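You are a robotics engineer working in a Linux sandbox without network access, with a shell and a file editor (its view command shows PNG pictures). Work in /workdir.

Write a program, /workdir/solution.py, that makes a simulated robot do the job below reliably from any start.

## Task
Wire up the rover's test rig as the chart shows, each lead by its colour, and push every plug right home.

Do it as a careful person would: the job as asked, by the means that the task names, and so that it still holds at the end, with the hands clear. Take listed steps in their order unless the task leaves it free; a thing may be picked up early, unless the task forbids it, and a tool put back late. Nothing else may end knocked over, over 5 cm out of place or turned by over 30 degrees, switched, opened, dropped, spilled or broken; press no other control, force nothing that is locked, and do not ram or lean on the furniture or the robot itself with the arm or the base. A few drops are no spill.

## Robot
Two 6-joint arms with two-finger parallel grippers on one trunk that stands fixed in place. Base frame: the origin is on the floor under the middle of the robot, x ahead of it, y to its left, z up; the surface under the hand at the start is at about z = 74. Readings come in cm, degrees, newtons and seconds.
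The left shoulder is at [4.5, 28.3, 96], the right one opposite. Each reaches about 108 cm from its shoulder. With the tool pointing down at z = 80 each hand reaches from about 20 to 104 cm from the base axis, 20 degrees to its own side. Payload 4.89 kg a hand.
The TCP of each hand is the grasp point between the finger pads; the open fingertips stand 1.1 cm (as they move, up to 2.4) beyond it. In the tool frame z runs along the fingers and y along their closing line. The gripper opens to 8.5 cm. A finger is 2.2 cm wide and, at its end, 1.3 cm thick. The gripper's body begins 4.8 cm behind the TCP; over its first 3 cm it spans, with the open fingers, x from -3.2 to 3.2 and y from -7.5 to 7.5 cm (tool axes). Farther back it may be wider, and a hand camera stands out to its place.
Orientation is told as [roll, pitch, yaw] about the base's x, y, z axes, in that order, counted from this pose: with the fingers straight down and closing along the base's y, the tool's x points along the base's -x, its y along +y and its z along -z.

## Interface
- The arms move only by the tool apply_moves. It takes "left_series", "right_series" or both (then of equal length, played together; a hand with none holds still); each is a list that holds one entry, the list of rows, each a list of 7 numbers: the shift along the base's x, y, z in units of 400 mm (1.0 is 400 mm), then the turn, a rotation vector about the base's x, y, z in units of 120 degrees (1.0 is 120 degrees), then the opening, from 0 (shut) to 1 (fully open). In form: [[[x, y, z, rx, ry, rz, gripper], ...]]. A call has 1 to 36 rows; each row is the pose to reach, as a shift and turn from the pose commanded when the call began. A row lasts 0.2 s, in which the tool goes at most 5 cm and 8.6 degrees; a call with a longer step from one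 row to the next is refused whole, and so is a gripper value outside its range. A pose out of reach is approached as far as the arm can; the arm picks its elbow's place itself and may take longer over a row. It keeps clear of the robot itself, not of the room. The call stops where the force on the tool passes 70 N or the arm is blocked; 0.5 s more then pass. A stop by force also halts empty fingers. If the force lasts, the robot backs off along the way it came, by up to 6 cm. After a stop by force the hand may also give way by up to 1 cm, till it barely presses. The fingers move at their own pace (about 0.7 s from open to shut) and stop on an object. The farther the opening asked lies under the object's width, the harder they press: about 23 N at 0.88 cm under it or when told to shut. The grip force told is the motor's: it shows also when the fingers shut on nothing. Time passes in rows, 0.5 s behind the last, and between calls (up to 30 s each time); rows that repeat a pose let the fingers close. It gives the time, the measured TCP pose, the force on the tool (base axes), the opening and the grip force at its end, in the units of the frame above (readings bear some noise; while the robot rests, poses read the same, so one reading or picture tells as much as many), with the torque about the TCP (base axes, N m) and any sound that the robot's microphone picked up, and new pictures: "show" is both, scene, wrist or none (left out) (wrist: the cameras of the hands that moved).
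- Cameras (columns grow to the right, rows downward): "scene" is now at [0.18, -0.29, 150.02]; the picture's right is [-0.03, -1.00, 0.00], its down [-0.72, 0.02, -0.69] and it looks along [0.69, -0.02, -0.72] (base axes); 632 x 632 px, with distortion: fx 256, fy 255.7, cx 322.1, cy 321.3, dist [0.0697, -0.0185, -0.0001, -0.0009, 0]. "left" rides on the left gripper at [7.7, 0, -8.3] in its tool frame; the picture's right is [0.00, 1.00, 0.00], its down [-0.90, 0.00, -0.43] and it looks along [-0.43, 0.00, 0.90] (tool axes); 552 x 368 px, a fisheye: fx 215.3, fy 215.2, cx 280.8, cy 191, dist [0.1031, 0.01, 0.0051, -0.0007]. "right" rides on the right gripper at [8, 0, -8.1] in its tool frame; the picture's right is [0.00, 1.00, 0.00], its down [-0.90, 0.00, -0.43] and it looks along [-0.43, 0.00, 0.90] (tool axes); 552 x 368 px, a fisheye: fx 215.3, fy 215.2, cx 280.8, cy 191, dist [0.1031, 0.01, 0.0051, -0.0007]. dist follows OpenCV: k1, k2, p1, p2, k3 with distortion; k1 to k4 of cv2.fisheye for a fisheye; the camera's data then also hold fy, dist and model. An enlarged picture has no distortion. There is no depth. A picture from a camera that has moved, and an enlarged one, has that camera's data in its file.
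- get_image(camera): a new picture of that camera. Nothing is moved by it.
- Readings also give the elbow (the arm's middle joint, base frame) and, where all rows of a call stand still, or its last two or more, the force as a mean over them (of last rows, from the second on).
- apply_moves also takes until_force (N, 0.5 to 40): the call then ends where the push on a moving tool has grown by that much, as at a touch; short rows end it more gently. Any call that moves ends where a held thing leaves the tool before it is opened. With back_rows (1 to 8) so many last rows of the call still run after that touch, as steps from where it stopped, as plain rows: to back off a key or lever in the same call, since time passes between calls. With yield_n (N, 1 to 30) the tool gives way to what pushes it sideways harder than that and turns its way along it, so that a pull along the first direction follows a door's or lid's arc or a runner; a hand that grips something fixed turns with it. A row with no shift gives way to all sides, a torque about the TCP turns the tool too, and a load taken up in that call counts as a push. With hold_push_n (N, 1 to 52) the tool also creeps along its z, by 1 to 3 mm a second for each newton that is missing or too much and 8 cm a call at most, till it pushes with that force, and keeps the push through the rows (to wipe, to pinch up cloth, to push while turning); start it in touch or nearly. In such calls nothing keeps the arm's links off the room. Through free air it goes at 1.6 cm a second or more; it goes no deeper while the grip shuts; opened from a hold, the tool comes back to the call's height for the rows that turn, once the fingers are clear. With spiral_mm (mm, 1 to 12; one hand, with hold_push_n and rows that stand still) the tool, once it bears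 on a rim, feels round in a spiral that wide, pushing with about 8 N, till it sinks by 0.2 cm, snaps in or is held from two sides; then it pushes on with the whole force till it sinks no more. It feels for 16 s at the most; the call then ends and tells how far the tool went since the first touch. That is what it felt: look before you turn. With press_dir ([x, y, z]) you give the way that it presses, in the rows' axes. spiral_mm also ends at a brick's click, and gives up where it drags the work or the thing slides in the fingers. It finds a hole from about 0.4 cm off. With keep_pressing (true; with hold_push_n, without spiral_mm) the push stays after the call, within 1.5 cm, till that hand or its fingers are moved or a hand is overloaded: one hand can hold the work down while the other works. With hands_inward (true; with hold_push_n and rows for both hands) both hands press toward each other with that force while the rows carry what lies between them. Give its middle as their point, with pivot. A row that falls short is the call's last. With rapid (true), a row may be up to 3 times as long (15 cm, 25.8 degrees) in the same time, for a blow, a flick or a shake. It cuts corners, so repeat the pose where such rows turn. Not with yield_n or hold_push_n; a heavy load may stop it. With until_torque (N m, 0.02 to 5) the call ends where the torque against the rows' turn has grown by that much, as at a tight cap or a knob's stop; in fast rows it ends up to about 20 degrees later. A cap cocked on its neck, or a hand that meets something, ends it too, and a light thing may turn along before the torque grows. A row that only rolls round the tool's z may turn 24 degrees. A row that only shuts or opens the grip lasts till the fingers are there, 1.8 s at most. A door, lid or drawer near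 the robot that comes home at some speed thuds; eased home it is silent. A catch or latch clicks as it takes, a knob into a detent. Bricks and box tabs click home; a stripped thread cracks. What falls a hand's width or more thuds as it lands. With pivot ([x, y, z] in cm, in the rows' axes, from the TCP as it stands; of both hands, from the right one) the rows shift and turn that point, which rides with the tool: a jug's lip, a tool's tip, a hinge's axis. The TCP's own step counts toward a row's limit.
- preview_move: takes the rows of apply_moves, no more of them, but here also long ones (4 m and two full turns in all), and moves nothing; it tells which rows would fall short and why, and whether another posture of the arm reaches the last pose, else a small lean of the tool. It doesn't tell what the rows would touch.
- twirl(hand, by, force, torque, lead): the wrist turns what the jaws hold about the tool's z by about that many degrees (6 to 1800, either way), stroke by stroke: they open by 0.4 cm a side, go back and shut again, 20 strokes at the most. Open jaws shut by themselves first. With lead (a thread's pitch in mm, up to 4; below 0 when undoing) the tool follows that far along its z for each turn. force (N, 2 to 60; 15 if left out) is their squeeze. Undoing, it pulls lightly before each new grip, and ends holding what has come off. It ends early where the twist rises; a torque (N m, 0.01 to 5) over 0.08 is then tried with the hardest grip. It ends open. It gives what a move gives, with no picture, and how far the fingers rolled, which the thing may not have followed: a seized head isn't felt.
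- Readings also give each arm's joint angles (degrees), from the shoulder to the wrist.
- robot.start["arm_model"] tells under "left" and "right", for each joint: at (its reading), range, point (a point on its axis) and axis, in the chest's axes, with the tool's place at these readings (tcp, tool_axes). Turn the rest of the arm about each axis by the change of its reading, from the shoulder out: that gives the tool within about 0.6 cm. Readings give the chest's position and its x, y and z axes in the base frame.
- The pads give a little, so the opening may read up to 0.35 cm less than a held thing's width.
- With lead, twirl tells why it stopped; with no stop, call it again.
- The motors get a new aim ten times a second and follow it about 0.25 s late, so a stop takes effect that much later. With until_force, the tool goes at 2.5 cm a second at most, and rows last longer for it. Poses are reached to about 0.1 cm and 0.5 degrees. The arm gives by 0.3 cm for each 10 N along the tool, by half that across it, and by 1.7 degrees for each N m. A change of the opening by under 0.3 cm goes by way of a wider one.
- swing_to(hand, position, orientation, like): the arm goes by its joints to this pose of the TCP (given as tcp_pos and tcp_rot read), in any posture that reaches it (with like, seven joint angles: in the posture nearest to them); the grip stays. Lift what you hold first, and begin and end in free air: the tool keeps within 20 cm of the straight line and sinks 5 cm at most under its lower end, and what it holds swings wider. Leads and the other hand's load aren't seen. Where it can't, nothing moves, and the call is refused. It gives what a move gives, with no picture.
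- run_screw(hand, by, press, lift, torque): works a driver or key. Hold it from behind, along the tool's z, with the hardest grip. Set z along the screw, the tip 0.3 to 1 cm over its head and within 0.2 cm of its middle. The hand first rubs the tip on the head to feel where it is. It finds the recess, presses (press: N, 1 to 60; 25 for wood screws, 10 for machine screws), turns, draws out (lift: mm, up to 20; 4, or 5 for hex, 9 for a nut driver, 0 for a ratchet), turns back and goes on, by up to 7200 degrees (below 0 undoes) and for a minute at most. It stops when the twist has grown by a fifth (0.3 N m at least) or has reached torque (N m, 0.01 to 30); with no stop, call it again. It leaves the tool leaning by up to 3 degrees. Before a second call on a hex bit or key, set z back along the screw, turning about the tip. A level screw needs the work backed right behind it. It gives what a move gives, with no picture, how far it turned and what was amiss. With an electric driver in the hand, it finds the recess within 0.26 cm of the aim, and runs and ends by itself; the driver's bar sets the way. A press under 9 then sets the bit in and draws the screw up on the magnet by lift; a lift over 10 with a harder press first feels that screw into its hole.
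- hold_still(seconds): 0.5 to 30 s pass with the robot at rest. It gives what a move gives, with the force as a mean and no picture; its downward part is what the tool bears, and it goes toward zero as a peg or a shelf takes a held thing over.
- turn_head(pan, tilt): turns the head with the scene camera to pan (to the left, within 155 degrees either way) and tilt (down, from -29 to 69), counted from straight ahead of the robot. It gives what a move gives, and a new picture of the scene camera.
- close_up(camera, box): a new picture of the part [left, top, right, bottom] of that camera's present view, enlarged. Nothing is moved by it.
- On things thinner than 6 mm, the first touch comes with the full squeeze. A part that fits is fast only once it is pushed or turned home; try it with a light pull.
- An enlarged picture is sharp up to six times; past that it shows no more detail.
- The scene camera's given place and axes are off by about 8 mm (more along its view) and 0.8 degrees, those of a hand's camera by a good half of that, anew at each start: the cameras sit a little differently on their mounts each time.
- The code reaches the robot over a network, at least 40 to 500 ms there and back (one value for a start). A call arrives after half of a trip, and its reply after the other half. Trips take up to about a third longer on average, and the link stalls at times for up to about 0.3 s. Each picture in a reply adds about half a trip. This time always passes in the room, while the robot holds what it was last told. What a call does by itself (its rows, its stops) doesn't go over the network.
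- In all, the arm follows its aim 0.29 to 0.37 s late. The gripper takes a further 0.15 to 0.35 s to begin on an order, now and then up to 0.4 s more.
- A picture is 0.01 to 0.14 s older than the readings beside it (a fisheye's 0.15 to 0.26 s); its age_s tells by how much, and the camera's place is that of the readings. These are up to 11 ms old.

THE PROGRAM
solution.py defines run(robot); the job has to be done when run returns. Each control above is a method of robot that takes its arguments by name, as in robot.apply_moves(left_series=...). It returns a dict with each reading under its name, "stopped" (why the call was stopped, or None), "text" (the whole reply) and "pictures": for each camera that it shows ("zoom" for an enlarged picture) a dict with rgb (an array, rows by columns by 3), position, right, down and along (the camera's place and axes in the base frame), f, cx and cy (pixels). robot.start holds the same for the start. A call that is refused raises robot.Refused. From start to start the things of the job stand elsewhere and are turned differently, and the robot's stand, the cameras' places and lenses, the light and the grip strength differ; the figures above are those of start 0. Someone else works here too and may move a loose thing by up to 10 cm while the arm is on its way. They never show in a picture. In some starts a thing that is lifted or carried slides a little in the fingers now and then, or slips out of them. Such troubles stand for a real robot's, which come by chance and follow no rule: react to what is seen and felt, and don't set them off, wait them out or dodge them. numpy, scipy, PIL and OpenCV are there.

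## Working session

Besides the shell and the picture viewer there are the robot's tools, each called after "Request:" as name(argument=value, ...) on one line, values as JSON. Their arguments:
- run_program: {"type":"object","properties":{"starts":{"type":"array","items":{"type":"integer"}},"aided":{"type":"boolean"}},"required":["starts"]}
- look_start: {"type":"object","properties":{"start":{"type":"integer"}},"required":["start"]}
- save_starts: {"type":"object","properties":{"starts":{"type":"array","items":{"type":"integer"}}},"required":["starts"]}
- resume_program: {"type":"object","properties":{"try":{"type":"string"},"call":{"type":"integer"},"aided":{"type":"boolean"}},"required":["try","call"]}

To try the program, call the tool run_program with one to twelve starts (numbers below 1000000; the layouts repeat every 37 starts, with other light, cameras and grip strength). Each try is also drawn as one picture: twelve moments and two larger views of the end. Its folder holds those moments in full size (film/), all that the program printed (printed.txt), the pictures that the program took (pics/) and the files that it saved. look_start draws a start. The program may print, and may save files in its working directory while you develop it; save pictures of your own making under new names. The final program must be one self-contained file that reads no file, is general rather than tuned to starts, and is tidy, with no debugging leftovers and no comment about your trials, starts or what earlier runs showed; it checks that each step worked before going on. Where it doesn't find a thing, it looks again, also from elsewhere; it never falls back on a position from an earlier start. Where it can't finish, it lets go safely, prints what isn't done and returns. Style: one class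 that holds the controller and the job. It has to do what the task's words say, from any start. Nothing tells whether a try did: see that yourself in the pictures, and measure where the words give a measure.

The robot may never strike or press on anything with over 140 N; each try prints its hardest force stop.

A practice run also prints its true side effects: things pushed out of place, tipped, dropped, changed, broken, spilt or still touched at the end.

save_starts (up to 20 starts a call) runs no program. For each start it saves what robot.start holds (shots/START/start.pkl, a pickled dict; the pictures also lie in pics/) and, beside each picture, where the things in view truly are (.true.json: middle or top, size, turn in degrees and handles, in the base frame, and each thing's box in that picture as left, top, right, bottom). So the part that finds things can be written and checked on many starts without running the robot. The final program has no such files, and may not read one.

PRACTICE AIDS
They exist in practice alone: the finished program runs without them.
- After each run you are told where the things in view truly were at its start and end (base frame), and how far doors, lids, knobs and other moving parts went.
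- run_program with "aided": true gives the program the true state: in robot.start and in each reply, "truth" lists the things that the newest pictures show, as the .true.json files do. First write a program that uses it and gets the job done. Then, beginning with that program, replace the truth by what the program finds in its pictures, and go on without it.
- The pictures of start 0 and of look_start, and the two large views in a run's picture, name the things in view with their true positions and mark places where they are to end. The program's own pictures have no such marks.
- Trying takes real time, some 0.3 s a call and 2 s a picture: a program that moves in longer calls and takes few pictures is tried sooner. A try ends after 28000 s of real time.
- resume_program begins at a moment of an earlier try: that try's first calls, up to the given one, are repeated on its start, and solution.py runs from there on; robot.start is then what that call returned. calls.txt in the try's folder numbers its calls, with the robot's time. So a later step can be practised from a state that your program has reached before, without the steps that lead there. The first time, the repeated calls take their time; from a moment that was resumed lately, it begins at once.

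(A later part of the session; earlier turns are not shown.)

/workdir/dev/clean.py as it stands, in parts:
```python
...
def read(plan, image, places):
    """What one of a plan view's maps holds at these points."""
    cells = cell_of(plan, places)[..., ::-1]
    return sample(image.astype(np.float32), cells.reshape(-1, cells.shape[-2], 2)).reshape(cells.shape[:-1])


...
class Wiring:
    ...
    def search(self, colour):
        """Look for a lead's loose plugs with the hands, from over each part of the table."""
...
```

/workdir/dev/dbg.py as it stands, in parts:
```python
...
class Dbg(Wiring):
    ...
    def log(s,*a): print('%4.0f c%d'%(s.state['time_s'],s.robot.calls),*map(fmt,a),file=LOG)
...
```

View /workdir/dev/o.png

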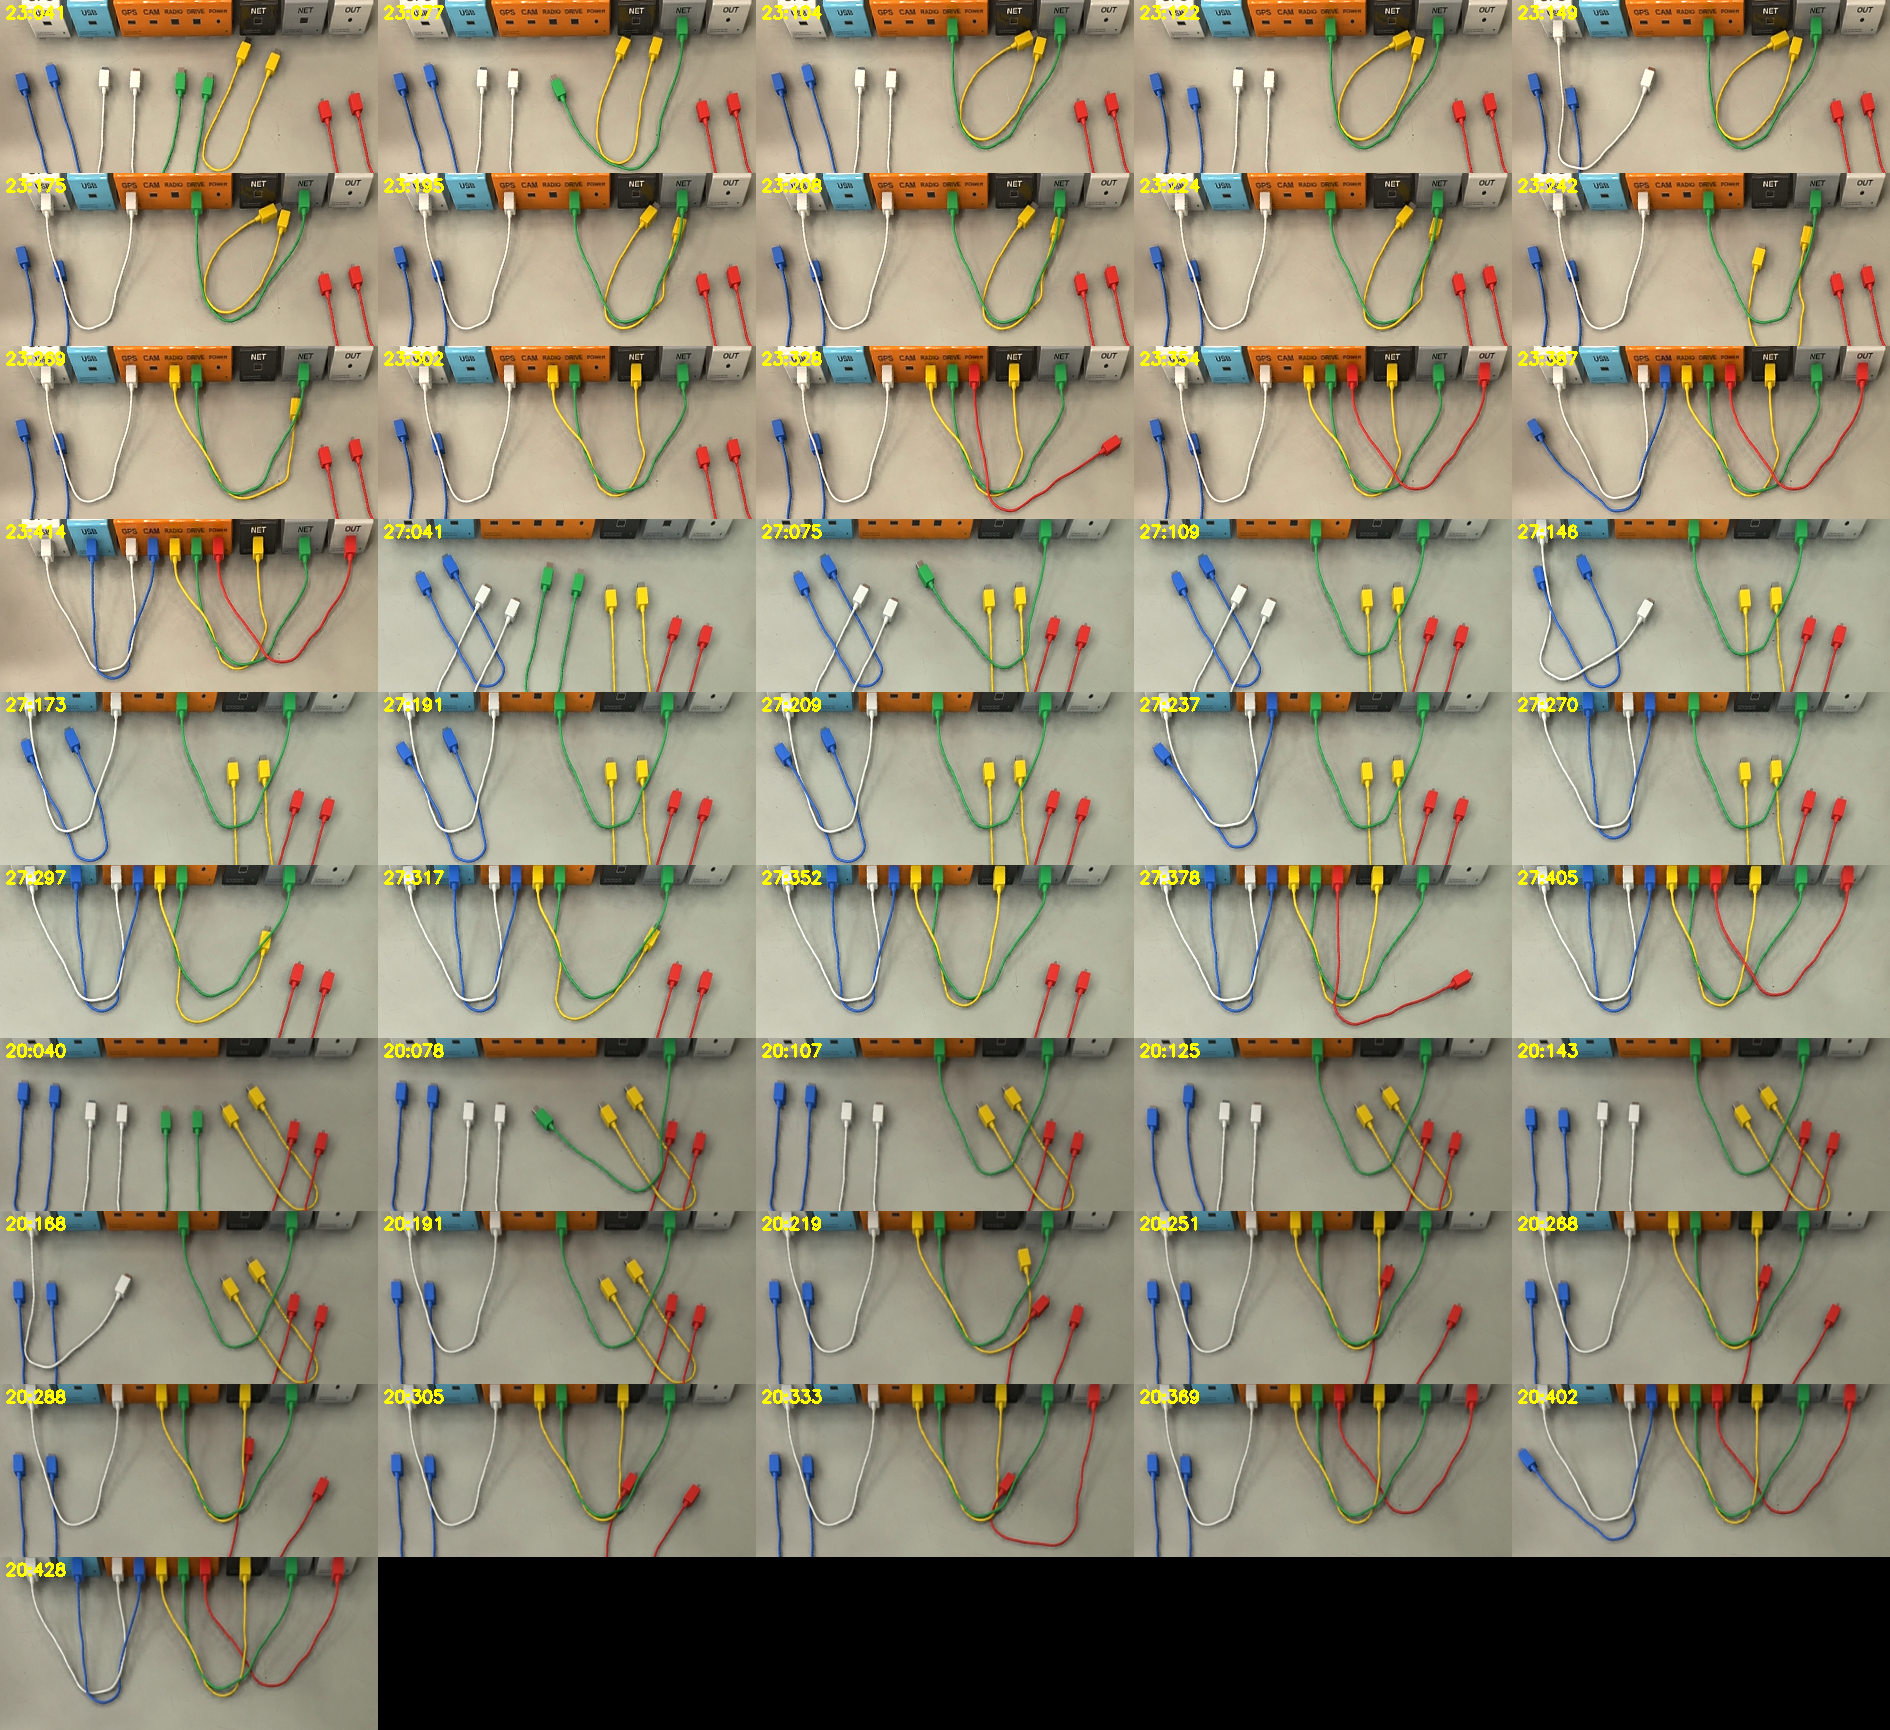

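Request:
run_program(starts=[1019,1057,1095,1133,1171,1209,1247,1285,1323,1361,1399,1012], aided=true)

```text
start 1019: the program ran to its end; ended at 1113 s after 515 calls; force stops 0; side effects: none; picture: runs/035_start1019/film.png
truly, at the start (base frame, cm): white lead middle [56.4, 17.3, 74.3]; white plug middle [68.9, 19.3, 74.6], turned -94.0 degrees; white plug middle [68.6, 13.7, 74.6], turned -94.0 degrees; blue lead middle [59.9, 29.7, 74.3]; blue plug middle [72.5, 31.3, 74.6], turned -95.0 degrees; blue plug middle [72.0, 25.7, 74.6], turned -95.0 degrees; yellow lead middle [59.7, -14.8, 74.4]; yellow plug middle [68.6, -5.5, 74.6], turned -59.0 degrees; yellow plug middle [71.7, -10.2, 74.6], turned -56.0 degrees; green lead middle [55.0, 3.0, 74.3]; green plug middle [67.6, 6.0, 74.6], turned -89.0 degrees; green plug middle [67.7, 0.4, 74.6], turned -89.0 degrees; red lead middle [52.5, -16.1, 74.4]; red plug middle [65.6, -16.7, 74.6], turned -100.0 degrees; red plug middle [63.6, -21.7, 74.7], turned -103.0 degrees
truly, at the end (base frame, cm): white lead middle [66.2, 19.7, 75.3]; white plug middle [77.9, 29.0, 76.8], turned -90.0 degrees; white plug middle [77.9, 14.1, 76.8], turned -90.0 degrees; blue lead middle [65.8, 16.7, 75.4]; blue plug middle [77.9, 21.0, 76.8], turned -90.0 degrees; blue plug middle [77.9, 10.3, 76.8], turned -90.0 degrees; yellow lead middle [66.2, -2.4, 75.3]; yellow plug middle [78.1, 6.5, 76.8], turned -90.0 degrees; yellow plug middle [78.1, -8.0, 76.8], turned -90.0 degrees; green lead middle [66.4, -5.5, 75.4]; green plug middle [78.1, 2.7, 76.8], turned -90.0 degrees; green plug middle [78.1, -16.0, 76.8], turned -90.0 degrees; red lead middle [67.0, -12.7, 75.2]; red plug middle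 [78.0, -1.1, 76.8], turned -90.0 degrees; red plug middle [78.0, -24.0, 76.9], turned -90.0 degrees
stress False throw False
All ten plugs are home.
t=1112 ['POWER', 'POWER', 'POWER']

start 1057: the program ran to its end; ended at 1259 s after 609 calls; force stops 0; side effects: none; picture: runs/035_start1057/film.png
truly, at the start (base frame, cm): white lead middle [61.9, -2.5, 74.3]; white plug middle [73.1, 3.4, 74.6], turned -75.0 degrees; white plug middle [74.6, -2.0, 74.6], turned -75.0 degrees; blue lead middle [58.9, 10.2, 74.3]; blue plug middle [71.0, 14.3, 74.6], turned -84.0 degrees; blue plug middle [71.6, 8.8, 74.6], turned -84.0 degrees; yellow lead middle [59.4, -25.4, 74.4]; yellow plug middle [70.2, -17.9, 74.6], turned -70.0 degrees; yellow plug middle [72.5, -24.7, 74.6], turned -73.0 degrees; green lead middle [65.6, -18.8, 74.3]; green plug middle [77.6, -14.2, 74.6], turned -80.0 degrees; green plug middle [78.5, -19.7, 74.6], turned -80.0 degrees; red lead middle [56.5, -40.1, 74.3]; red plug middle [67.5, -33.6, 74.6], turned -72.0 degrees; red plug middle [69.2, -38.9, 74.6], turned -72.0 degrees
truly, at the end (base frame, cm): white lead middle [71.1, 5.2, 75.2]; white plug middle [82.9, 14.0, 76.8], turned -90.0 degrees; white plug middle [82.9, -0.9, 76.8], turned -90.0 degrees; blue lead middle [70.9, 2.5, 75.5]; blue plug middle [82.9, 6.0, 76.9], turned -90.0 degrees; blue plug middle [82.9, -4.7, 76.8], turned -90.0 degrees; yellow lead middle [71.0, -15.3, 75.2]; yellow plug middle [83.1, -8.5, 76.8], turned -90.0 degrees; yellow plug middle [83.2, -23.0, 76.8], turned -90.0 degrees; green lead middle [71.3, -21.5, 75.4]; green plug middle [83.1, -12.3, 76.8], turned -90.0 degrees; green plug middle [83.1, -31.0, 76.8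], turned -90.0 degrees; red lead middle [71.8, -27.5, 75.5]; red plug middle [83.0, -16.1, 76.8], turned -90.0 degrees; red plug middle [82.8, -39.0, 76.9], turned -90.0 degrees
stress False throw False
All ten plugs are home.
t=1259 []

start 1095: the program ran to its end; ended at 937 s after 461 calls; force stops 0; side effects: none; picture: runs/035_start1095/film.png
truly, at the start (base frame, cm): white lead middle [60.4, 20.6, 75.9]; white plug middle [72.5, 20.5, 74.9], turned -148.0 degrees; white plug middle [72.3, 16.4, 74.9], turned -7.0 degrees; blue lead middle [57.2, 30.3, 74.3]; blue plug middle [69.7, 32.8, 74.6], turned -91.0 degrees; blue plug middle [69.6, 27.2, 74.6], turned -91.0 degrees; yellow lead middle [62.0, -1.4, 74.3]; yellow plug middle [73.8, -6.7, 74.6], turned -127.0 degrees; yellow plug middle [70.5, -11.2, 74.6], turned -127.0 degrees; green lead middle [61.5, 12.4, 74.3]; green plug middle [74.1, 8.8, 74.6], turned -114.0 degrees; green plug middle [71.1, 4.1, 74.6], turned -118.0 degrees; red lead middle [62.8, -29.5, 74.3]; red plug middle [74.0, -23.5, 74.6], turned -75.0 degrees; red plug middle [75.5, -28.9, 74.6], turned -75.0 degrees
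truly, at the end (base frame, cm): white lead middle [66.0, 21.0, 75.3]; white plug middle [77.9, 29.0, 76.8], turned -90.0 degrees; white plug middle [77.9, 14.1, 76.8], turned -90.0 degrees; blue lead middle [65.7, 15.8, 75.4]; blue plug middle [77.9, 21.0, 76.8], turned -90.0 degrees; blue plug middle [78.0, 10.3, 76.8], turned -90.0 degrees; yellow lead middle [66.1, -1.7, 75.3]; yellow plug middle [78.1, 6.5, 76.8], turned -90.0 degrees; yellow plug middle [78.1, -8.0, 76.8], turned -90.0 degrees; green lead middle [66.5, -5.2, 75.4]; green plug middle [78.1, 2.7, 76.8], turned -90.0 degrees; green plug middle [78.1, -16.0, 76.8], turned -90.0 degrees; red lead middle [66.8, -12.5, 75.4]; red plug middle [78.0, -1.1, 76.8], turned -90.0 degrees; red plug middle [78.0, -24.0, 76.8], turned -90.0 degrees
stress False throw False
All ten plugs are home.
t=937 ['GPS unit']

start 1133: the program ran to its end; ended at 968 s after 464 calls; force stops 0; side effects: none; picture: runs/035_start1133/film.png
truly, at the start (base frame, cm): white lead middle [53.5, 22.2, 74.3]; white plug middle [66.0, 24.4, 74.6], turned -93.0 degrees; white plug middle [65.8, 18.8, 74.6], turned -93.0 degrees; blue lead middle [54.3, 33.3, 74.3]; blue plug middle [65.5, 39.3, 74.6], turned -75.0 degrees; blue plug middle [67.0, 33.9, 74.6], turned -75.0 degrees; yellow lead middle [58.3, 1.6, 74.3]; yellow plug middle [71.0, -0.6, 74.6], turned -112.0 degrees; yellow plug middle [68.9, -5.8, 74.6], turned -113.0 degrees; green lead middle [52.7, 10.3, 74.3]; green plug middle [65.6, 10.7, 74.6], turned -93.0 degrees; green plug middle [64.7, 5.8, 74.6], turned -100.0 degrees; red lead middle [48.6, -20.7, 74.3]; red plug middle [60.1, -15.1, 74.6], turned -77.0 degrees; red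 plug middle [61.4, -20.6, 74.6], turned -77.0 degrees
truly, at the end (base frame, cm): white lead middle [61.1, 25.1, 75.3]; white plug middle [72.9, 34.0, 76.8], turned -90.0 degrees; white plug middle [72.9, 19.1, 76.8], turned -90.0 degrees; blue lead middle [60.9, 22.2, 75.4]; blue plug middle [72.9, 26.0, 76.8], turned -90.0 degrees; blue plug middle [72.9, 15.3, 76.8], turned -90.0 degrees; yellow lead middle [61.0, 4.5, 75.3]; yellow plug middle [73.1, 11.5, 76.8], turned -90.0 degrees; yellow plug middle [73.1, -3.0, 76.8], turned -90.0 degrees; green lead middle [61.3, -1.8, 75.2]; green plug middle [73.1, 7.7, 76.8], turned -90.0 degrees; green plug middle [73.1, -11.0, 76.8], turned -90.0 degrees; red lead middle [61.8, -7.4, 75.5]; red plug middle [73.0, 3.9, 76.8], turned -90.0 degrees; red plug middle [73.0, -19.0, 76.8], turned -90.0 degrees
stress False throw False
All ten plugs are home.
t=968 []

start 1171: the program ran to its end; ended at 846 s after 417 calls; force stops 0; side effects: none; picture: runs/035_start1171/film.png
truly, at the start (base frame, cm): white lead middle [48.9, 10.1, 74.3]; white plug middle [61.2, 9.5, 74.6], turned -102.0 degrees; white plug middle [60.6, 4.6, 74.6], turned -105.0 degrees; blue lead middle [46.2, 14.5, 74.4]; blue plug middle [56.7, 22.0, 74.6], turned -67.0 degrees; blue plug middle [58.7, 16.7, 74.6], turned -66.0 degrees; yellow lead middle [55.0, -14.6, 74.3]; yellow plug middle [67.7, -12.1, 74.6], turned -92.0 degrees; yellow plug middle [67.5, -17.7, 74.6], turned -92.0 degrees; green lead middle [55.4, -6.0, 74.3]; green plug middle [67.5, -1.7, 74.6], turned -83.0 degrees; green plug middle [68.2, -7.2, 74.6], turned -83.0 degrees; red lead middle [47.5, -29.5, 74.3]; red plug middle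 [57.7, -21.8, 74.6], turned -66.0 degrees; red plug middle [60.0, -26.9, 74.6], turned -66.0 degrees
truly, at the end (base frame, cm): white lead middle [61.0, 16.5, 75.2]; white plug middle [72.9, 24.0, 76.8], turned -90.0 degrees; white plug middle [72.9, 9.1, 76.8], turned -90.0 degrees; blue lead middle [60.7, 10.4, 75.4]; blue plug middle [72.9, 16.0, 76.8], turned -90.0 degrees; blue plug middle [72.9, 5.3, 76.8], turned -90.0 degrees; yellow lead middle [61.2, -6.8, 75.3]; yellow plug middle [73.1, 1.5, 76.8], turned -90.0 degrees; yellow plug middle [73.1, -12.9, 76.8], turned -90.0 degrees; green lead middle [61.5, -10.4, 75.4]; green plug middle [73.2, -2.3, 76.8], turned -90.0 degrees; green plug middle [73.2, -21.0, 76.8], turned -90.0 degrees; red lead middle [61.9, -17.5, 75.4]; red plug middle [73.0, -6.1, 76.8], turned -90.0 degrees; red plug middle [73.0, -29.0, 76.8], turned -90.0 degrees
stress False throw False
All ten plugs are home.
t=846 []

start 1209: the program ran to its end; ended at 978 s after 501 calls; force stops 0; side effects: none; picture: runs/035_start1209/film.png
truly, at the start (base frame, cm): white lead middle [60.4, 15.2, 74.3]; white plug middle [73.1, 16.4, 74.6], turned -97.0 degrees; white plug middle [72.4, 10.8, 74.6], turned -97.0 degrees; blue lead middle [51.2, 22.3, 74.3]; blue plug middle [63.2, 26.6, 74.6], turned -83.0 degrees; blue plug middle [63.9, 21.0, 74.6], turned -83.0 degrees; yellow lead middle [54.0, -10.1, 74.4]; yellow plug middle [66.5, -6.8, 74.6], turned -88.0 degrees; yellow plug middle [66.7, -12.4, 74.6], turned -88.0 degrees; green lead middle [62.8, -6.2, 74.3]; green plug middle [75.3, -2.7, 74.6], turned -87.0 degrees; green plug middle [75.6, -8.3, 74.6], turned -87.0 degrees; red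 lead middle [58.9, -26.1, 74.3]; red plug middle [70.6, -21.1, 74.6], turned -80.0 degrees; red plug middle [71.6, -26.6, 74.6], turned -80.0 degrees
truly, at the end (base frame, cm): white lead middle [66.2, 19.7, 75.3]; white plug middle [77.9, 29.0, 76.8], turned -90.0 degrees; white plug middle [78.0, 14.1, 76.8], turned -90.0 degrees; blue lead middle [65.8, 16.6, 75.4]; blue plug middle [77.9, 21.0, 76.8], turned -90.0 degrees; blue plug middle [77.9, 10.3, 76.8], turned -90.0 degrees; yellow lead middle [66.0, -1.2, 75.3]; yellow plug middle [78.1, 6.5, 76.8], turned -90.0 degrees; yellow plug middle [78.1, -8.0, 76.8], turned -90.0 degrees; green lead middle [66.3, -6.9, 75.4]; green plug middle [78.1, 2.7, 76.8], turned -90.0 degrees; green plug middle [78.1, -16.0, 76.8], turned -90.0 degrees; red lead middle [66.9, -12.4, 75.4]; red plug middle [78.0, -1.1, 76.8], turned -90.0 degrees; red plug middle [78.0, -24.0, 76.8], turned -90.0 degrees
stress False throw False
All ten plugs are home.
t=978 ['RADIO unit', 'RADIO unit', 'RADIO unit']

start 1247: the program ran to its end; ended at 980 s after 476 calls; force stops 0; side effects: none; picture: runs/035_start1247/film.png
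truly, at the start (base frame, cm): white lead middle [57.9, 6.3, 74.3]; white plug middle [67.0, 15.2, 74.6], turned -58.0 degrees; white plug middle [70.0, 10.5, 74.7], turned -59.0 degrees; blue lead middle [61.2, 31.0, 74.3]; blue plug middle [73.4, 27.3, 74.6], turned -120.0 degrees; blue plug middle [70.7, 22.4, 74.6], turned -120.0 degrees; yellow lead middle [56.3, -9.3, 74.3]; yellow plug middle [68.6, -5.5, 74.6], turned -86.0 degrees; yellow plug middle [69.1, -11.1, 74.6], turned -86.0 degrees; green lead middle [58.3, 6.9, 74.5]; green plug middle [72.0, 4.6, 74.6], turned -102.0 degrees; green plug middle [67.3, -0.9, 74.7], turned -111.0 degrees; red lead middle [59.1, -26.4, 74.3]; red plug middle [70.3, -20.4, 74.6], turned -75.0 degrees; red plug middle [71.8, -25.8, 74.6], turned -75.0 degrees
truly, at the end (base frame, cm): white lead middle [66.2, 20.0, 75.3]; white plug middle [77.9, 29.0, 76.8], turned -90.0 degrees; white plug middle [77.9, 14.1, 76.8], turned -90.0 degrees; blue lead middle [65.8, 16.9, 75.4]; blue plug middle [77.9, 21.0, 76.8], turned -90.0 degrees; blue plug middle [77.9, 10.3, 76.8], turned -90.0 degrees; yellow lead middle [66.2, -1.7, 75.3]; yellow plug middle [78.1, 6.5, 76.8], turned -90.0 degrees; yellow plug middle [78.1, -7.9, 76.8], turned -90.0 degrees; green lead middle [66.5, -5.3, 75.4]; green plug middle [78.1, 2.7, 76.8], turned -90.0 degrees; green plug middle [78.1, -15.9, 76.8], turned -90.0 degrees; red lead middle [66.8, -12.5, 75.4]; red plug middle [78.0, -1.1, 76.8], turned -90.0 degrees; red plug middle [78.0, -24.0, 76.8], turned -90.0 degrees
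stress False throw False
All ten plugs are home.
t=980 []

start 1285: the program ran to its end; ended at 917 s after 432 calls; force stops 0; side effects: none; picture: runs/035_start1285/film.png
truly, at the start (base frame, cm): white lead middle [56.2, 4.1, 74.4]; white plug middle [68.6, 1.3, 74.6], turned -118.0 degrees; white plug middle [66.1, -4.0, 74.7], turned -114.0 degrees; blue lead middle [61.5, 3.4, 74.4]; blue plug middle [70.9, 11.8, 74.6], turned -64.0 degrees; blue plug middle [73.9, 6.9, 74.6], turned -60.0 degrees; yellow lead middle [55.8, -25.3, 74.3]; yellow plug middle [68.2, -21.6, 74.6], turned -86.0 degrees; yellow plug middle [68.6, -27.2, 74.6], turned -86.0 degrees; green lead middle [59.1, -10.5, 74.3]; green plug middle [72.0, -10.3, 74.6], turned -101.0 degrees; green plug middle [70.9, -15.8, 74.6], turned -101.0 degrees; red lead middle [50.2, -32.7, 74.2]; red plug middle [63.0, -33.1, 74.6], turned -104.0 degrees; red plug middle [61.6, -38.5, 74.6], turned -104.0 degrees
truly, at the end (base frame, cm): white lead middle [66.2, 4.8, 75.4]; white plug middle [77.9, 14.0, 76.8], turned -90.0 degrees; white plug middle [77.9, -0.9, 76.8], turned -90.0 degrees; blue lead middle [65.8, 1.8, 75.3]; blue plug middle [77.9, 6.0, 76.8], turned -90.0 degrees; blue plug middle [77.9, -4.6, 76.8], turned -90.0 degrees; yellow lead middle [66.2, -16.8, 75.3]; yellow plug middle [78.1, -8.5, 76.8], turned -89.0 degrees; yellow plug middle [78.2, -23.0, 76.8], turned -90.0 degrees; green lead middle [66.5, -20.5, 75.4]; green plug middle [78.2, -12.2, 76.8], turned -90.0 degrees; green plug middle [78.2, -30.9, 76.8], turned -90.0 degrees; red lead middle [66.9, -27.4, 75.4]; red plug middle [78.0, -16.1, 76.8], turned -90.0 degrees;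 red plug middle [78.0, -39.0, 76.8], turned -90.0 degrees
stress False throw False
All ten plugs are home.
t=916 []

start 1323: the program ran to its end; ended at 881 s after 422 calls; force stops 0; side effects: none; picture: runs/035_start1323/film.png
truly, at the start (base frame, cm): white lead middle [62.2, 27.0, 74.3]; white plug middle [74.3, 22.9, 74.6], turned -122.0 degrees; white plug middle [71.3, 18.2, 74.6], turned -126.0 degrees; blue lead middle [57.1, 38.0, 74.3]; blue plug middle [70.0, 36.8, 74.6], turned -102.0 degrees; blue plug middle [68.5, 34.8, 74.6], turned -92.0 degrees; yellow lead middle [53.8, -6.7, 74.4]; yellow plug middle [66.9, -3.4, 74.6], turned -85.0 degrees; yellow plug middle [65.6, -6.3, 74.7], turned -73.0 degrees; green lead middle [60.5, 4.4, 74.3]; green plug middle [71.8, 10.8, 74.6], turned -73.0 degrees; green plug middle [73.4, 5.4, 74.6], turned -73.0 degrees; red lead middle [55.0, -11.6, 74.4]; red plug middle [67.3, -15.8, 74.6], turned -117.0 degrees; red plug middle [64.3, -19.6, 74.6], turned -118.0 degrees
truly, at the end (base frame, cm): white lead middle [66.0, 26.3, 75.3]; white plug middle [77.9, 34.0, 76.8], turned -90.0 degrees; white plug middle [77.9, 19.1, 76.8], turned -90.0 degrees; blue lead middle [65.7, 20.3, 75.4]; blue plug middle [77.9, 26.0, 76.8], turned -90.0 degrees; blue plug middle [77.9, 15.3, 76.8], turned -90.0 degrees; yellow lead middle [66.8, 3.4, 75.4]; yellow plug middle [78.1, 11.5, 76.8], turned -90.0 degrees; yellow plug middle [78.1, -3.0, 76.8], turned -90.0 degrees; green lead middle [66.4, -0.6, 75.3]; green plug middle [78.1, 7.7, 76.8], turned -90.0 degrees; green plug middle [78.1, -11.0, 76.8], turned -90.0 degrees; red lead middle [67.0, -6.4, 75.9]; red plug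 middle [78.0, 3.9, 76.8], turned -90.0 degrees; red plug middle [78.0, -19.0, 76.8], turned -90.0 degrees
stress False throw False
All ten plugs are home.
t=881 []

start 1361: the program ran to its end; ended at 940 s after 438 calls; force stops 0; side effects: none; picture: runs/035_start1361/film.png
truly, at the start (base frame, cm): white lead middle [64.6, -1.8, 74.4]; white plug middle [76.6, 2.6, 74.6], turned -82.0 degrees; white plug middle [77.3, -3.0, 74.7], turned -82.0 degrees; blue lead middle [64.2, 10.4, 74.3]; blue plug middle [76.2, 14.8, 74.6], turned -83.0 degrees; blue plug middle [76.9, 9.2, 74.6], turned -83.0 degrees; yellow lead middle [67.8, -23.0, 74.3]; yellow plug middle [80.3, -19.8, 74.6], turned -88.0 degrees; yellow plug middle [80.5, -25.4, 74.6], turned -88.0 degrees; green lead middle [72.6, -6.5, 74.3]; green plug middle [85.3, -8.9, 74.6], turned -113.0 degrees; green plug middle [83.1, -14.0, 74.6], turned -113.0 degrees; red lead middle [66.5, -32.6, 74.3]; red plug middle [79.0, -35.0, 74.6], turned -113.0 degrees; red plug middle [76.8, -40.1, 74.6], turned -113.0 degrees
truly, at the end (base frame, cm): white lead middle [76.3, 4.7, 75.3]; white plug middle [87.9, 14.0, 76.8], turned -90.0 degrees; white plug middle [87.9, -0.9, 76.8], turned -90.0 degrees; blue lead middle [75.8, 1.6, 75.4]; blue plug middle [87.9, 6.0, 76.8], turned -90.0 degrees; blue plug middle [87.9, -4.7, 76.8], turned -90.0 degrees; yellow lead middle [76.1, -16.7, 75.3]; yellow plug middle [88.1, -8.5, 76.8], turned -90.0 degrees; yellow plug middle [88.1, -23.0, 76.8], turned -90.0 degrees; green lead middle [76.5, -20.2, 75.4]; green plug middle [88.1, -12.3, 76.8], turned -90.0 degrees; green plug middle [88.1, -31.0, 76.8], turned -90.0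 degrees; red lead middle [76.8, -27.5, 75.5]; red plug middle [88.0, -16.1, 76.8], turned -90.0 degrees; red plug middle [88.0, -39.0, 76.8], turned -90.0 degrees
stress False throw False
All ten plugs are home.
t=940 []

start 1399: the program ran to its end; ended at 853 s after 448 calls; force stops 0; side effects: none; picture: runs/035_start1399/film.png
truly, at the start (base frame, cm): white lead middle [64.9, 3.5, 74.3]; white plug middle [77.5, 2.6, 74.6], turned -109.0 degrees; white plug middle [75.7, -2.7, 74.6], turned -109.0 degrees; blue lead middle [54.8, 4.3, 74.2]; blue plug middle [65.9, 10.6, 74.6], turned -73.0 degrees; blue plug middle [67.5, 5.2, 74.6], turned -73.0 degrees; yellow lead middle [65.8, -16.6, 74.4]; yellow plug middle [77.3, -22.1, 74.6], turned -122.0 degrees; yellow plug middle [74.2, -26.4, 74.6], turned -130.0 degrees; green lead middle [63.9, -11.1, 74.4]; green plug middle [77.0, -11.5, 74.6], turned -96.0 degrees; green plug middle [75.6, -15.5, 74.7], turned -96.0 degrees; red lead middle [57.8, -34.9, 74.3]; red plug middle [70.4, -33.0, 74.6], turned -94.0 degrees; red plug middle [70.0, -38.5, 74.6], turned -94.0 degrees
truly, at the end (base frame, cm): white lead middle [71.4, 4.7, 75.3]; white plug middle [82.9, 14.0, 76.8], turned -90.0 degrees; white plug middle [82.9, -0.8, 76.8], turned -90.0 degrees; blue lead middle [70.7, 1.2, 75.3]; blue plug middle [82.9, 6.0, 76.7], turned -90.0 degrees; blue plug middle [82.9, -4.6, 76.8], turned -90.0 degrees; yellow lead middle [71.0, -15.4, 75.2]; yellow plug middle [83.2, -8.5, 76.8], turned -90.0 degrees; yellow plug middle [83.2, -22.9, 76.8], turned -90.0 degrees; green lead middle [71.3, -21.8, 75.4]; green plug middle [83.1, -12.2, 76.8], turned -90.0 degrees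; green plug middle [83.2, -30.9, 76.8], turned -90.0 degrees; red lead middle [71.9, -27.5, 75.4]; red plug middle [83.0, -16.1, 76.8], turned -90.0 degrees; red plug middle [83.0, -39.0, 76.8], turned -90.0 degrees
stress False throw False
All ten plugs are home.
t=853 []

start 1012: the program ran to its end; ended at 976 s after 483 calls; force stops 0; side effects: none; picture: runs/035_start1012/film.png
truly, at the start (base frame, cm): white lead middle [62.9, 10.7, 74.3]; white plug middle [75.6, 13.4, 74.6], turned -97.0 degrees; white plug middle [74.9, 7.8, 74.6], turned -97.0 degrees; blue lead middle [53.9, 10.2, 74.2]; blue plug middle [65.7, 15.0, 74.6], turned -80.0 degrees; blue plug middle [66.6, 9.5, 74.6], turned -80.0 degrees; yellow lead middle [66.9, -15.9, 74.4]; yellow plug middle [77.8, -10.0, 74.6], turned -75.0 degrees; yellow plug middle [79.9, -14.0, 74.6], turned -74.0 degrees; green lead middle [64.7, -0.8, 74.3]; green plug middle [77.6, 0.9, 74.6], turned -95.0 degrees; green plug middle [77.1, -4.7, 74.6], turned -95.0 degrees; red lead middle [66.3, -21.5, 74.3]; red plug middle [79.1, -21.6, 74.6], turned -102.0 degrees; red plug middle [77.8, -27.0, 74.6], turned -103.0 degrees
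truly, at the end (base frame, cm): white lead middle [71.0, 15.6, 75.4]; white plug middle [82.9, 24.0, 76.8], turned -90.0 degrees; white plug middle [82.9, 9.1, 76.8], turned -90.0 degrees; blue lead middle [70.8, 11.6, 75.3]; blue plug middle [82.9, 16.0, 76.8], turned -90.0 degrees; blue plug middle [82.9, 5.3, 76.8], turned -90.0 degrees; yellow lead middle [71.6, -8.4, 75.4]; yellow plug middle [83.1, 1.5, 76.8], turned -90.0 degrees; yellow plug middle [83.1, -13.0, 76.8], turned -90.0 degrees; green lead middle [71.3, -11.7, 75.4]; green plug middle [83.1, -2.3, 76.8], turned -90.0 degrees; green plug middle [83.1, -21.0, 76.8], turned -90.0 degrees; red lead middle [71.9, -17.4, 75.4]; red plug middle [83.0, -6.1, 76.8], turned -90.0 degrees; red plug middle [83.0, -29.0, 76.8], turned -90.0 degrees
stress False throw False
All ten plugs are home.
t=975 ['RADIO unit']
```

```bash
cd /workdir/runs; grep -n "PUSH_AGAIN\|inspect ->\|INSPECT" 035_start1057/log.txt | cut -c1-110 | paste - - | tail -52; echo; awk '/PUSH_AGAIN 12 V unit/{p=1} /push_again ->/{if(p)print; p=0} p' 035_start1057/log.txt | cut -c1-165 | sed 's/stopped in row.*: the force on the tool.*/STOP/' ; tail -1 035_start1057/log.txt
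```

```text
221: 635 c308 PUSH_AGAIN GPS unit False	222: 635 c308 INSPECT GPS unit
225: 640 c310   inspect -> fit0.97 [-0.01 -0.04 -0.   -0.    1.62  0.45]	239: 688 c333 PUSH_AGAIN CAMERA unit False
240: 688 c333 INSPECT CAMERA unit	243: 690 c335   inspect -> fit0.84 [ 0.12 -0.03  0.01 -0.   -0.83 -0.16]
286: 837 c406 PUSH_AGAIN GPS False	287: 837 c406 INSPECT GPS
290: 845 c409   inspect -> fit0.83 [ 0.01  0.04 -0.   -0.    0.42  0.16]	305: 890 c429 PUSH_AGAIN CAM False
306: 890 c429 INSPECT CAM	309: 892 c431   inspect -> fit0.77 [-0.08  0.03 -0.01 -0.    2.31 -0.76]
322: 935 c449 PUSH_AGAIN RADIO False	323: 935 c449 INSPECT RADIO
326: 937 c451   inspect -> fit0.78 [-0.02  0.02 -0.    0.    0.75 -0.08]	344: 987 c478 PUSH_AGAIN DRIVE False
345: 987 c478 INSPECT DRIVE	348: 990 c480   inspect -> fit0.83 [ 0.03  0.05 -0.   -0.    0.93  0.18]
361:1036 c501 PUSH_AGAIN POWER False	362:1036 c501 INSPECT POWER
365:1038 c503   inspect -> fit0.91 [-0.1   0.02 -0.01 -0.    1.17  0.13]	369:1060 c512 PUSH_AGAIN RADIO unit False
370:1060 c512 INSPECT RADIO unit	373:1063 c514   inspect -> fit0.96 [ 0.    0.   -0.   -0.    0.33 -0.45]
386:1110 c535 PUSH_AGAIN DRIVER unit False	387:1110 c535 INSPECT DRIVER unit
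390:1112 c537   inspect -> fit0.89 [-0.05  0.02 -0.01 -0.    1.56 -0.66]	403:1160 c559 PUSH_AGAIN 12 V unit False
404:1160 c559 INSPECT 12 V unit	407:1162 c561   inspect -> fit0.83 [ 0.05  0.    0.    0.   -0.   -0.49]
421:1213 c585 INSPECT GPS unit	424:1220 c588   inspect -> fit0.97 [ 0.01  0.01 -0.    0.    1.14  0.43]
425:1220 c588 INSPECT CAMERA unit	428:1223 c590   inspect -> fit0.79 [ 0.12 -0.01  0.01  0.    1.48 -0.69]
429:1223 c590 INSPECT GPS	432:1232 c593   inspect -> fit0.84 [-0.09  0.03 -0.01 -0.    1.82  0.39]
433:1232 c593 INSPECT CAM	436:1235 c595   inspect -> fit0.78 [-0.07  0.04 -0.01 -0.    1.42 -0.7 ]
437:1235 c595 INSPECT RADIO	440:1238 c597   inspect -> fit0.78 [-0.    0.02  0.    0.    0.55  0.2 ]
441:1238 c597 INSPECT DRIVE	444:1242 c599   inspect -> fit0.85 [-0.02  0.04 -0.    0.    0.77  0.32]
445:1242 c599 INSPECT POWER	448:1245 c601   inspect -> fit0.91 [-0.03  0.   -0.   -0.    1.43  0.38]
449:1245 c601 INSPECT RADIO unit	452:1248 c603   inspect -> fit0.96 [ 0.02  0.01 -0.   -0.    0.84 -0.35]
453:1248 c603 INSPECT DRIVER unit	456:1251 c605   inspect -> fit0.90 [-0.04  0.02 -0.01 -0.    2.55 -0.14]
457:1251 c605 INSPECT 12 V unit	460:1255 c607   inspect -> fit0.77 [ 0.03  0.03  0.    0.    2.89 -0.58]

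1160 c559 PUSH_AGAIN 12 V unit False
1160 c559 INSPECT 12 V unit
1162 c561    pic 65 inspect
1162 c561      fit_plug fit0.83 [ 0.05  0.    0.    0.   -0.   -0.49]
1162 c561   inspect -> fit0.83 [ 0.05  0.    0.    0.   -0.   -0.49]
1174 c567   pinch right [ -1.47 -30.49   2.9 ] R[0. 0. 0.] 2.40 -> True 1.81 [ -1.48 -30.56   4.84]
1177 c568      mv r {until_force:22} ([ -1.06 -30.54   4.76] R[-0.4  0.7 -0. ]) F [-0.7  0.9  1.6] gap 1.81 STOP
1181 c569      mv r {until_force:30} ([ -3.98 -30.53   4.83] R[-0.   0.1 -0. ]) F [-0.3  0.   0.4] gap 1.81 None heard: pop
1188 c574    pic 66 insert
1188 c574      fit_plug fit0.76 [0.04 0.01 0.   0.   0.   0.  ]
1188 c574      fit_plug fit0.94 [ 0.32  0.01 -0.4   0.   -2.82 -0.  ]
1188 c574   refit ([0.09 0.06 2.26] R[-0.4 -3.5  0. ]) err[ 0.28  0.08 -0.36] tyaw-0 tilt91
1188 c574      find_socket [0.   0.02 0.04]
1198 c579      mv r {until_force:16} ([ -1.13 -30.53   4.92] R[-0.5  4.  -0.1]) F [-11.   -1.   -1.9] gap 1.81 None
1200 c580      mv r {until_force:9.00} ([ -1.09 -30.52   4.92] R[-0.6  3.7 -0.1]) F [-0.5 -0.6 -2.6] gap 1.81 STOP
1205 c583      mv r {until_force:25.60} ([ -1.09 -30.52   4.92] R[-0.6  3.6 -0.1]) F [-1.5  0.8 -1.6] gap 1.81 STOP
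1205 c583   press_home right -> True 1.81 [ -1.09 -30.52   4.92]
1213 c585   push_again -> True
1259 c609 END {GPS unit:0 CAMERA unit:0 GPS:0 CAM:0 RADIO:0 DRIVE:0 POWER:0 RADIO unit:0 DRIVER unit:0 12 V unit:0} ((w [-1.47 22.45  2.85] 0 90) (w [-1.48  7.55  2.85] 0 91) (b [-1.47 14.45  2.95] 0 87) (b [-1.48  3.75  2.85] 0 91) (y [-1.48 -0.05  2.85] 0 90) (y [ -1.38 -14.55   2.85] 0 90) (g [-1.48 -3.85  2.85] 0 91) (g [ -1.48 -22.55   2.85] 0 89) (r [-1.43 -7.65  2.85] 0 90) (r [ -1.63 -30.55   2.95] 0 87))
```

```bash
cd /workdir/runs; cat > ../dev/t38.py <<'EOF'
import glob,re,numpy as np,collections
rows=[]
for f in sorted(glob.glob('/workdir/runs/0[23]*/log.txt')):
    if int(f[14:17])<23: continue
    T=open(f).read()
    for blk in T.split('PUSH_AGAIN')[1:]:
        blk=blk.split('push_again ->')[0]; name=blk.split('\n')[0].strip()
        i=re.search(r'inspect -> fit(\S+) \[\s*([^\]]*)\]',blk); p=re.search(r'pinch .*-> True (\S+) \[\s*(\S+)',blk)
        m=re.search(r'mv . \{until_force:(2\d|1\d)[^}]*\} \(\[\s*(\S+).*',blk)
        if not(i and p and m): continue
        ch=[float(x) for x in i.group(2).split()]
        o=re.search(r'until_force:30.*',blk)
        rows.append((f[14:-8],name,ch[0],ch[4],ch[5],round(float(m.group(2))-float(p.group(2)),2),'snap' in m.group(0), None if not o else 'pop' if 'pop' in o.group(0) else 'stop' if 'stopped' in o.group(0) else 'silent'))
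print(len(rows)); d=np.array([r[5] for r in rows]); print(np.percentile(d,[5,50,90,95,99]))
for r in rows:
    if r[7] or r[6] or r[5]>.2: print(*r)
EOF
python3 ../dev/t38.py; sed -n 239,286p 035_start1057/log.txt | cut -c1-250 | sed 's/stopped in row.*: the force on the tool.*now[^h]*/STOP /'
```

```text
746
[0.01   0.02   0.08   0.1275 0.42  ]
023_start112 CAM False -0.24 0.85 6.39 0.23 False None
023_start112 RADIO False -0.22 0.24 5.83 0.25 False None
023_start114 DRIVE True 0.07 0.62 0.2 0.0 False pop
023_start119 GPS unit False -0.44 20.0 -5.97 0.54 False silent
024_start113 POWER True -0.27 -2.25 0.79 0.04 False pop
025_start111 GPS False -0.08 4.72 5.24 0.21 False None
025_start123 RADIO unit False -0.1 -2.24 -3.18 0.21 False None
027_start77 RADIO True -0.17 3.4 0.6 0.03 False pop
027_start77 RADIO True -0.17 4.15 0.08 0.0 False pop
027_start81 CAM True -0.34 -1.48 -0.36 0.32 False pop
027_start82 RADIO False -0.68 -0.89 8.79 0.32 False pop
027_start91 RADIO False -0.27 0.9 4.56 0.33 False pop
028_start91 RADIO False -0.27 0.59 5.48 0.24 False None
029_start232 GPS unit False -0.2 -0.03 -0.2 0.25 False pop
029_start237 GPS unit False -0.13 -0.56 7.28 0.22 False None
034_start142 GPS False -0.18 0.44 0.53 0.24 False None
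034_start290 GPS unit False -0.34 1.96 11.95 0.3 False pop
035_start1057 GPS unit False -0.01 1.62 0.45 0.42 False pop
035_start1057 CAMERA unit False 0.12 -0.83 -0.16 0.33 False pop
035_start1057 GPS False 0.01 0.42 0.16 0.49 False pop
035_start1057 CAM False -0.08 2.31 -0.76 0.43 False pop
035_start1057 RADIO False -0.02 0.75 -0.08 0.44 False pop
035_start1057 DRIVE False 0.03 0.93 0.18 0.44 False pop
035_start1057 RADIO unit False 0.0 0.33 -0.45 0.42 False pop
035_start1057 DRIVER unit False -0.05 1.56 -0.66 0.47 False pop
035_start1057 12 V unit False 0.05 -0.0 -0.49 0.42 False pop
 688 c333 PUSH_AGAIN CAMERA unit False
 688 c333 INSPECT CAMERA unit
 690 c335    pic 47 inspect
 690 c335      fit_plug fit0.84 [ 0.12 -0.03  0.01 -0.   -0.83 -0.16]
 690 c335   inspect -> fit0.84 [ 0.12 -0.03  0.01 -0.   -0.83 -0.16]
 701 c341   pinch left [-1.44 14.49  2.89] R[0. 0. 0.] 2.38 -> True 1.79 [-1.42 14.46  4.72]
 705 c342      mv l {until_force:22} ([-1.09 14.44  4.68] R[ 0.1  1.1 -0.3]) F [-1.1 -0.1  0.8] gap 1.79 STOP 
 708 c343      mv l {until_force:30} ([-3.91 14.54  4.85] R[-0.1  0.2 -0.3]) F [ 0.1 -0.  -0.1] gap 1.79 None heard: pop
 715 c348    pic 48 insert
 715 c348      fit_plug fit0.74 [ 0.06 -0.01 -0.    0.   -0.   -0.  ]
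 715 c348      fit_plug fit0.86 [ 0.29 -0.04 -0.44 -0.   -3.89  0.  ]
 715 c348   refit ([0.07 0.01 2.23] R[ 0.1 -5.  -0.3]) err[ 0.26 -0.03 -0.34] tyaw-0 tilt90
 715 c348      find_socket [ 0.   -0.03  0.01]
 725 c353      mv l {until_force:16} ([-1.09 14.45  4.88] R[ 0.1  5.4 -0.3]) F [-12.4  -0.3  -0.2] gap 1.79 None
 727 c354      mv l {until_force:7.60} ([-1.09 14.45  4.87] R[ 0.1  5.3 -0.1]) F [-0.6  0.1  0.3] gap 1.79 STOP 
 729 c355      mv l {until_force:25.40} ([-1.08 14.45  4.87] R[ 0.   5.3 -0.1]) F [-0.8  0.4  0.7] gap 1.79 STOP 
 732 c356      mv l {until_force:31.20} ([-1.08 14.45  4.87] R[-0.1  5.2 -0.1]) F [-6.7  1.9  2.1] gap 1.79 STOP 
 735 c358   press_home left -> False 1.79 [-1.08 14.45  4.87]
 742 c364    pic 49 insert
 742 c364      fit_plug fit0.81 [-0.01 -0.01  0.   -0.   -0.   -0.  ]
 742 c364      fit_plug fit0.87 [ 0.04  0.01 -0.11 -0.    1.28 -0.  ]
 742 c364   refit ([0.09 0.   2.23] R[ 0.1 -5.  -0.3]) err[ 0.25 -0.02 -0.38] tyaw-0 tilt84
 742 c364      find_socket [ 0.   -0.01  0.06]
 759 c369      mv l {hold_push_n:17 spiral_mm:5} ([-1.11 14.41  5.03] R[ 0.   7.9 -0. ]) F [-1.5  0.8  0.8] gap 1.79 stopped in row 3 (left hand): it sank and bears again, or is held from two sides; the commanded pose is now th
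 761 c370      mv l {until_force:18.50} ([-1.11 14.41  5.03] R[ 0.   7.9 -0. ]) F [-1.5  1.1 -0.5] gap 1.79 STOP 
 763 c371      mv l {until_force:24.50} ([-1.11 14.41  5.03] R[0.  7.9 0.1]) F [-1.6  1.7  2.6] gap 1.79 STOP 
 767 c373      mv l {until_force:30.90} ([-1.11 14.41  5.03] R[0.  7.9 0.1]) F [-5.5  1.4  1.4] gap 1.79 STOP 
 770 c375   press_home left -> False 1.79 [-1.12 14.41  5.03]
 776 c380    pic 50 insert
 776 c380      fit_plug fit0.77 [ 0.05  0.    0.    0.   -0.   -0.  ]
 776 c380      fit_plug fit0.84 [ 0.03  0.   -0.01 -0.    5.43  0.  ]
 776 c380   refit ([0.03 0.01 2.22] R[ 0.1 -5.  -0.3]) err[ 0.21  0.01 -0.44] tyaw-0 tilt82
 776 c380      find_socket [ 0.   -0.    0.03]
 792 c385      mv l {hold_push_n:17 spiral_mm:5} ([-1.13 14.43  5.11] R[-0.   9.1  0.3]) F [-2.   0.2 -0.5] gap 1.79 stopped in row 3 (left hand): it sank and bears again, or is held from two sides; the commanded pose is now th
 794 c386      mv l {until_force:18.00} ([-1.12 14.43  5.12] R[0.  9.2 0.2]) F [-0.8  0.6  0.4] gap 1.79 STOP 
 796 c387      mv l {until_force:25.20} ([-1.12 14.43  5.12] R[0.  9.3 0.2]) F [-6.4  1.6  2.2] gap 1.79 STOP 
 802 c390      mv l {until_force:32} ([-1.13 14.43  5.14] R[0.1 9.8 0.2]) F [-4.   1.4  0.8] gap 1.79 STOP 
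 804 c392   press_home left -> False 1.79 [-1.16 14.44  5.12]
 811 c398    pic 51 insert
 811 c398      fit_plug fit0.75 [-0.    0.01 -0.    0.    0.    0.  ]
 811 c398      fit_plug fit0.84 [-0.01  0.02 -0.09 -0.    4.62 -0.  ]
 811 c398   refit ([0.03 0.03 2.31] R[ 0.1 -0.4 -0.3]) err[ 0.23  0.01 -0.49] tyaw-0 tilt81
 811 c398      find_socket [ 0.   -0.    0.03]
 826 c403      mv l {hold_push_n:17 spiral_mm:5} ([-1.05 14.44  4.9 ] R[ 0.1  2.9 -0. ]) F [-1.4 -0.6  0.3] gap 1.79 stopped in row 3 (left hand): it sank and bears again, or is held from two sides; the commanded pose is now th heard: snap
 828 c404      mv l {until_force:18.60} ([-1.05 14.44  4.9 ] R[ 0.2  2.9 -0. ]) F [-1.4 -0.5 -0.4] gap 1.79 STOP 
 828 c404   press_home left -> True 1.79 [-1.05 14.44  4.9 ]
 837 c406   push_again -> True
 837 c406 PUSH_AGAIN GPS False
```

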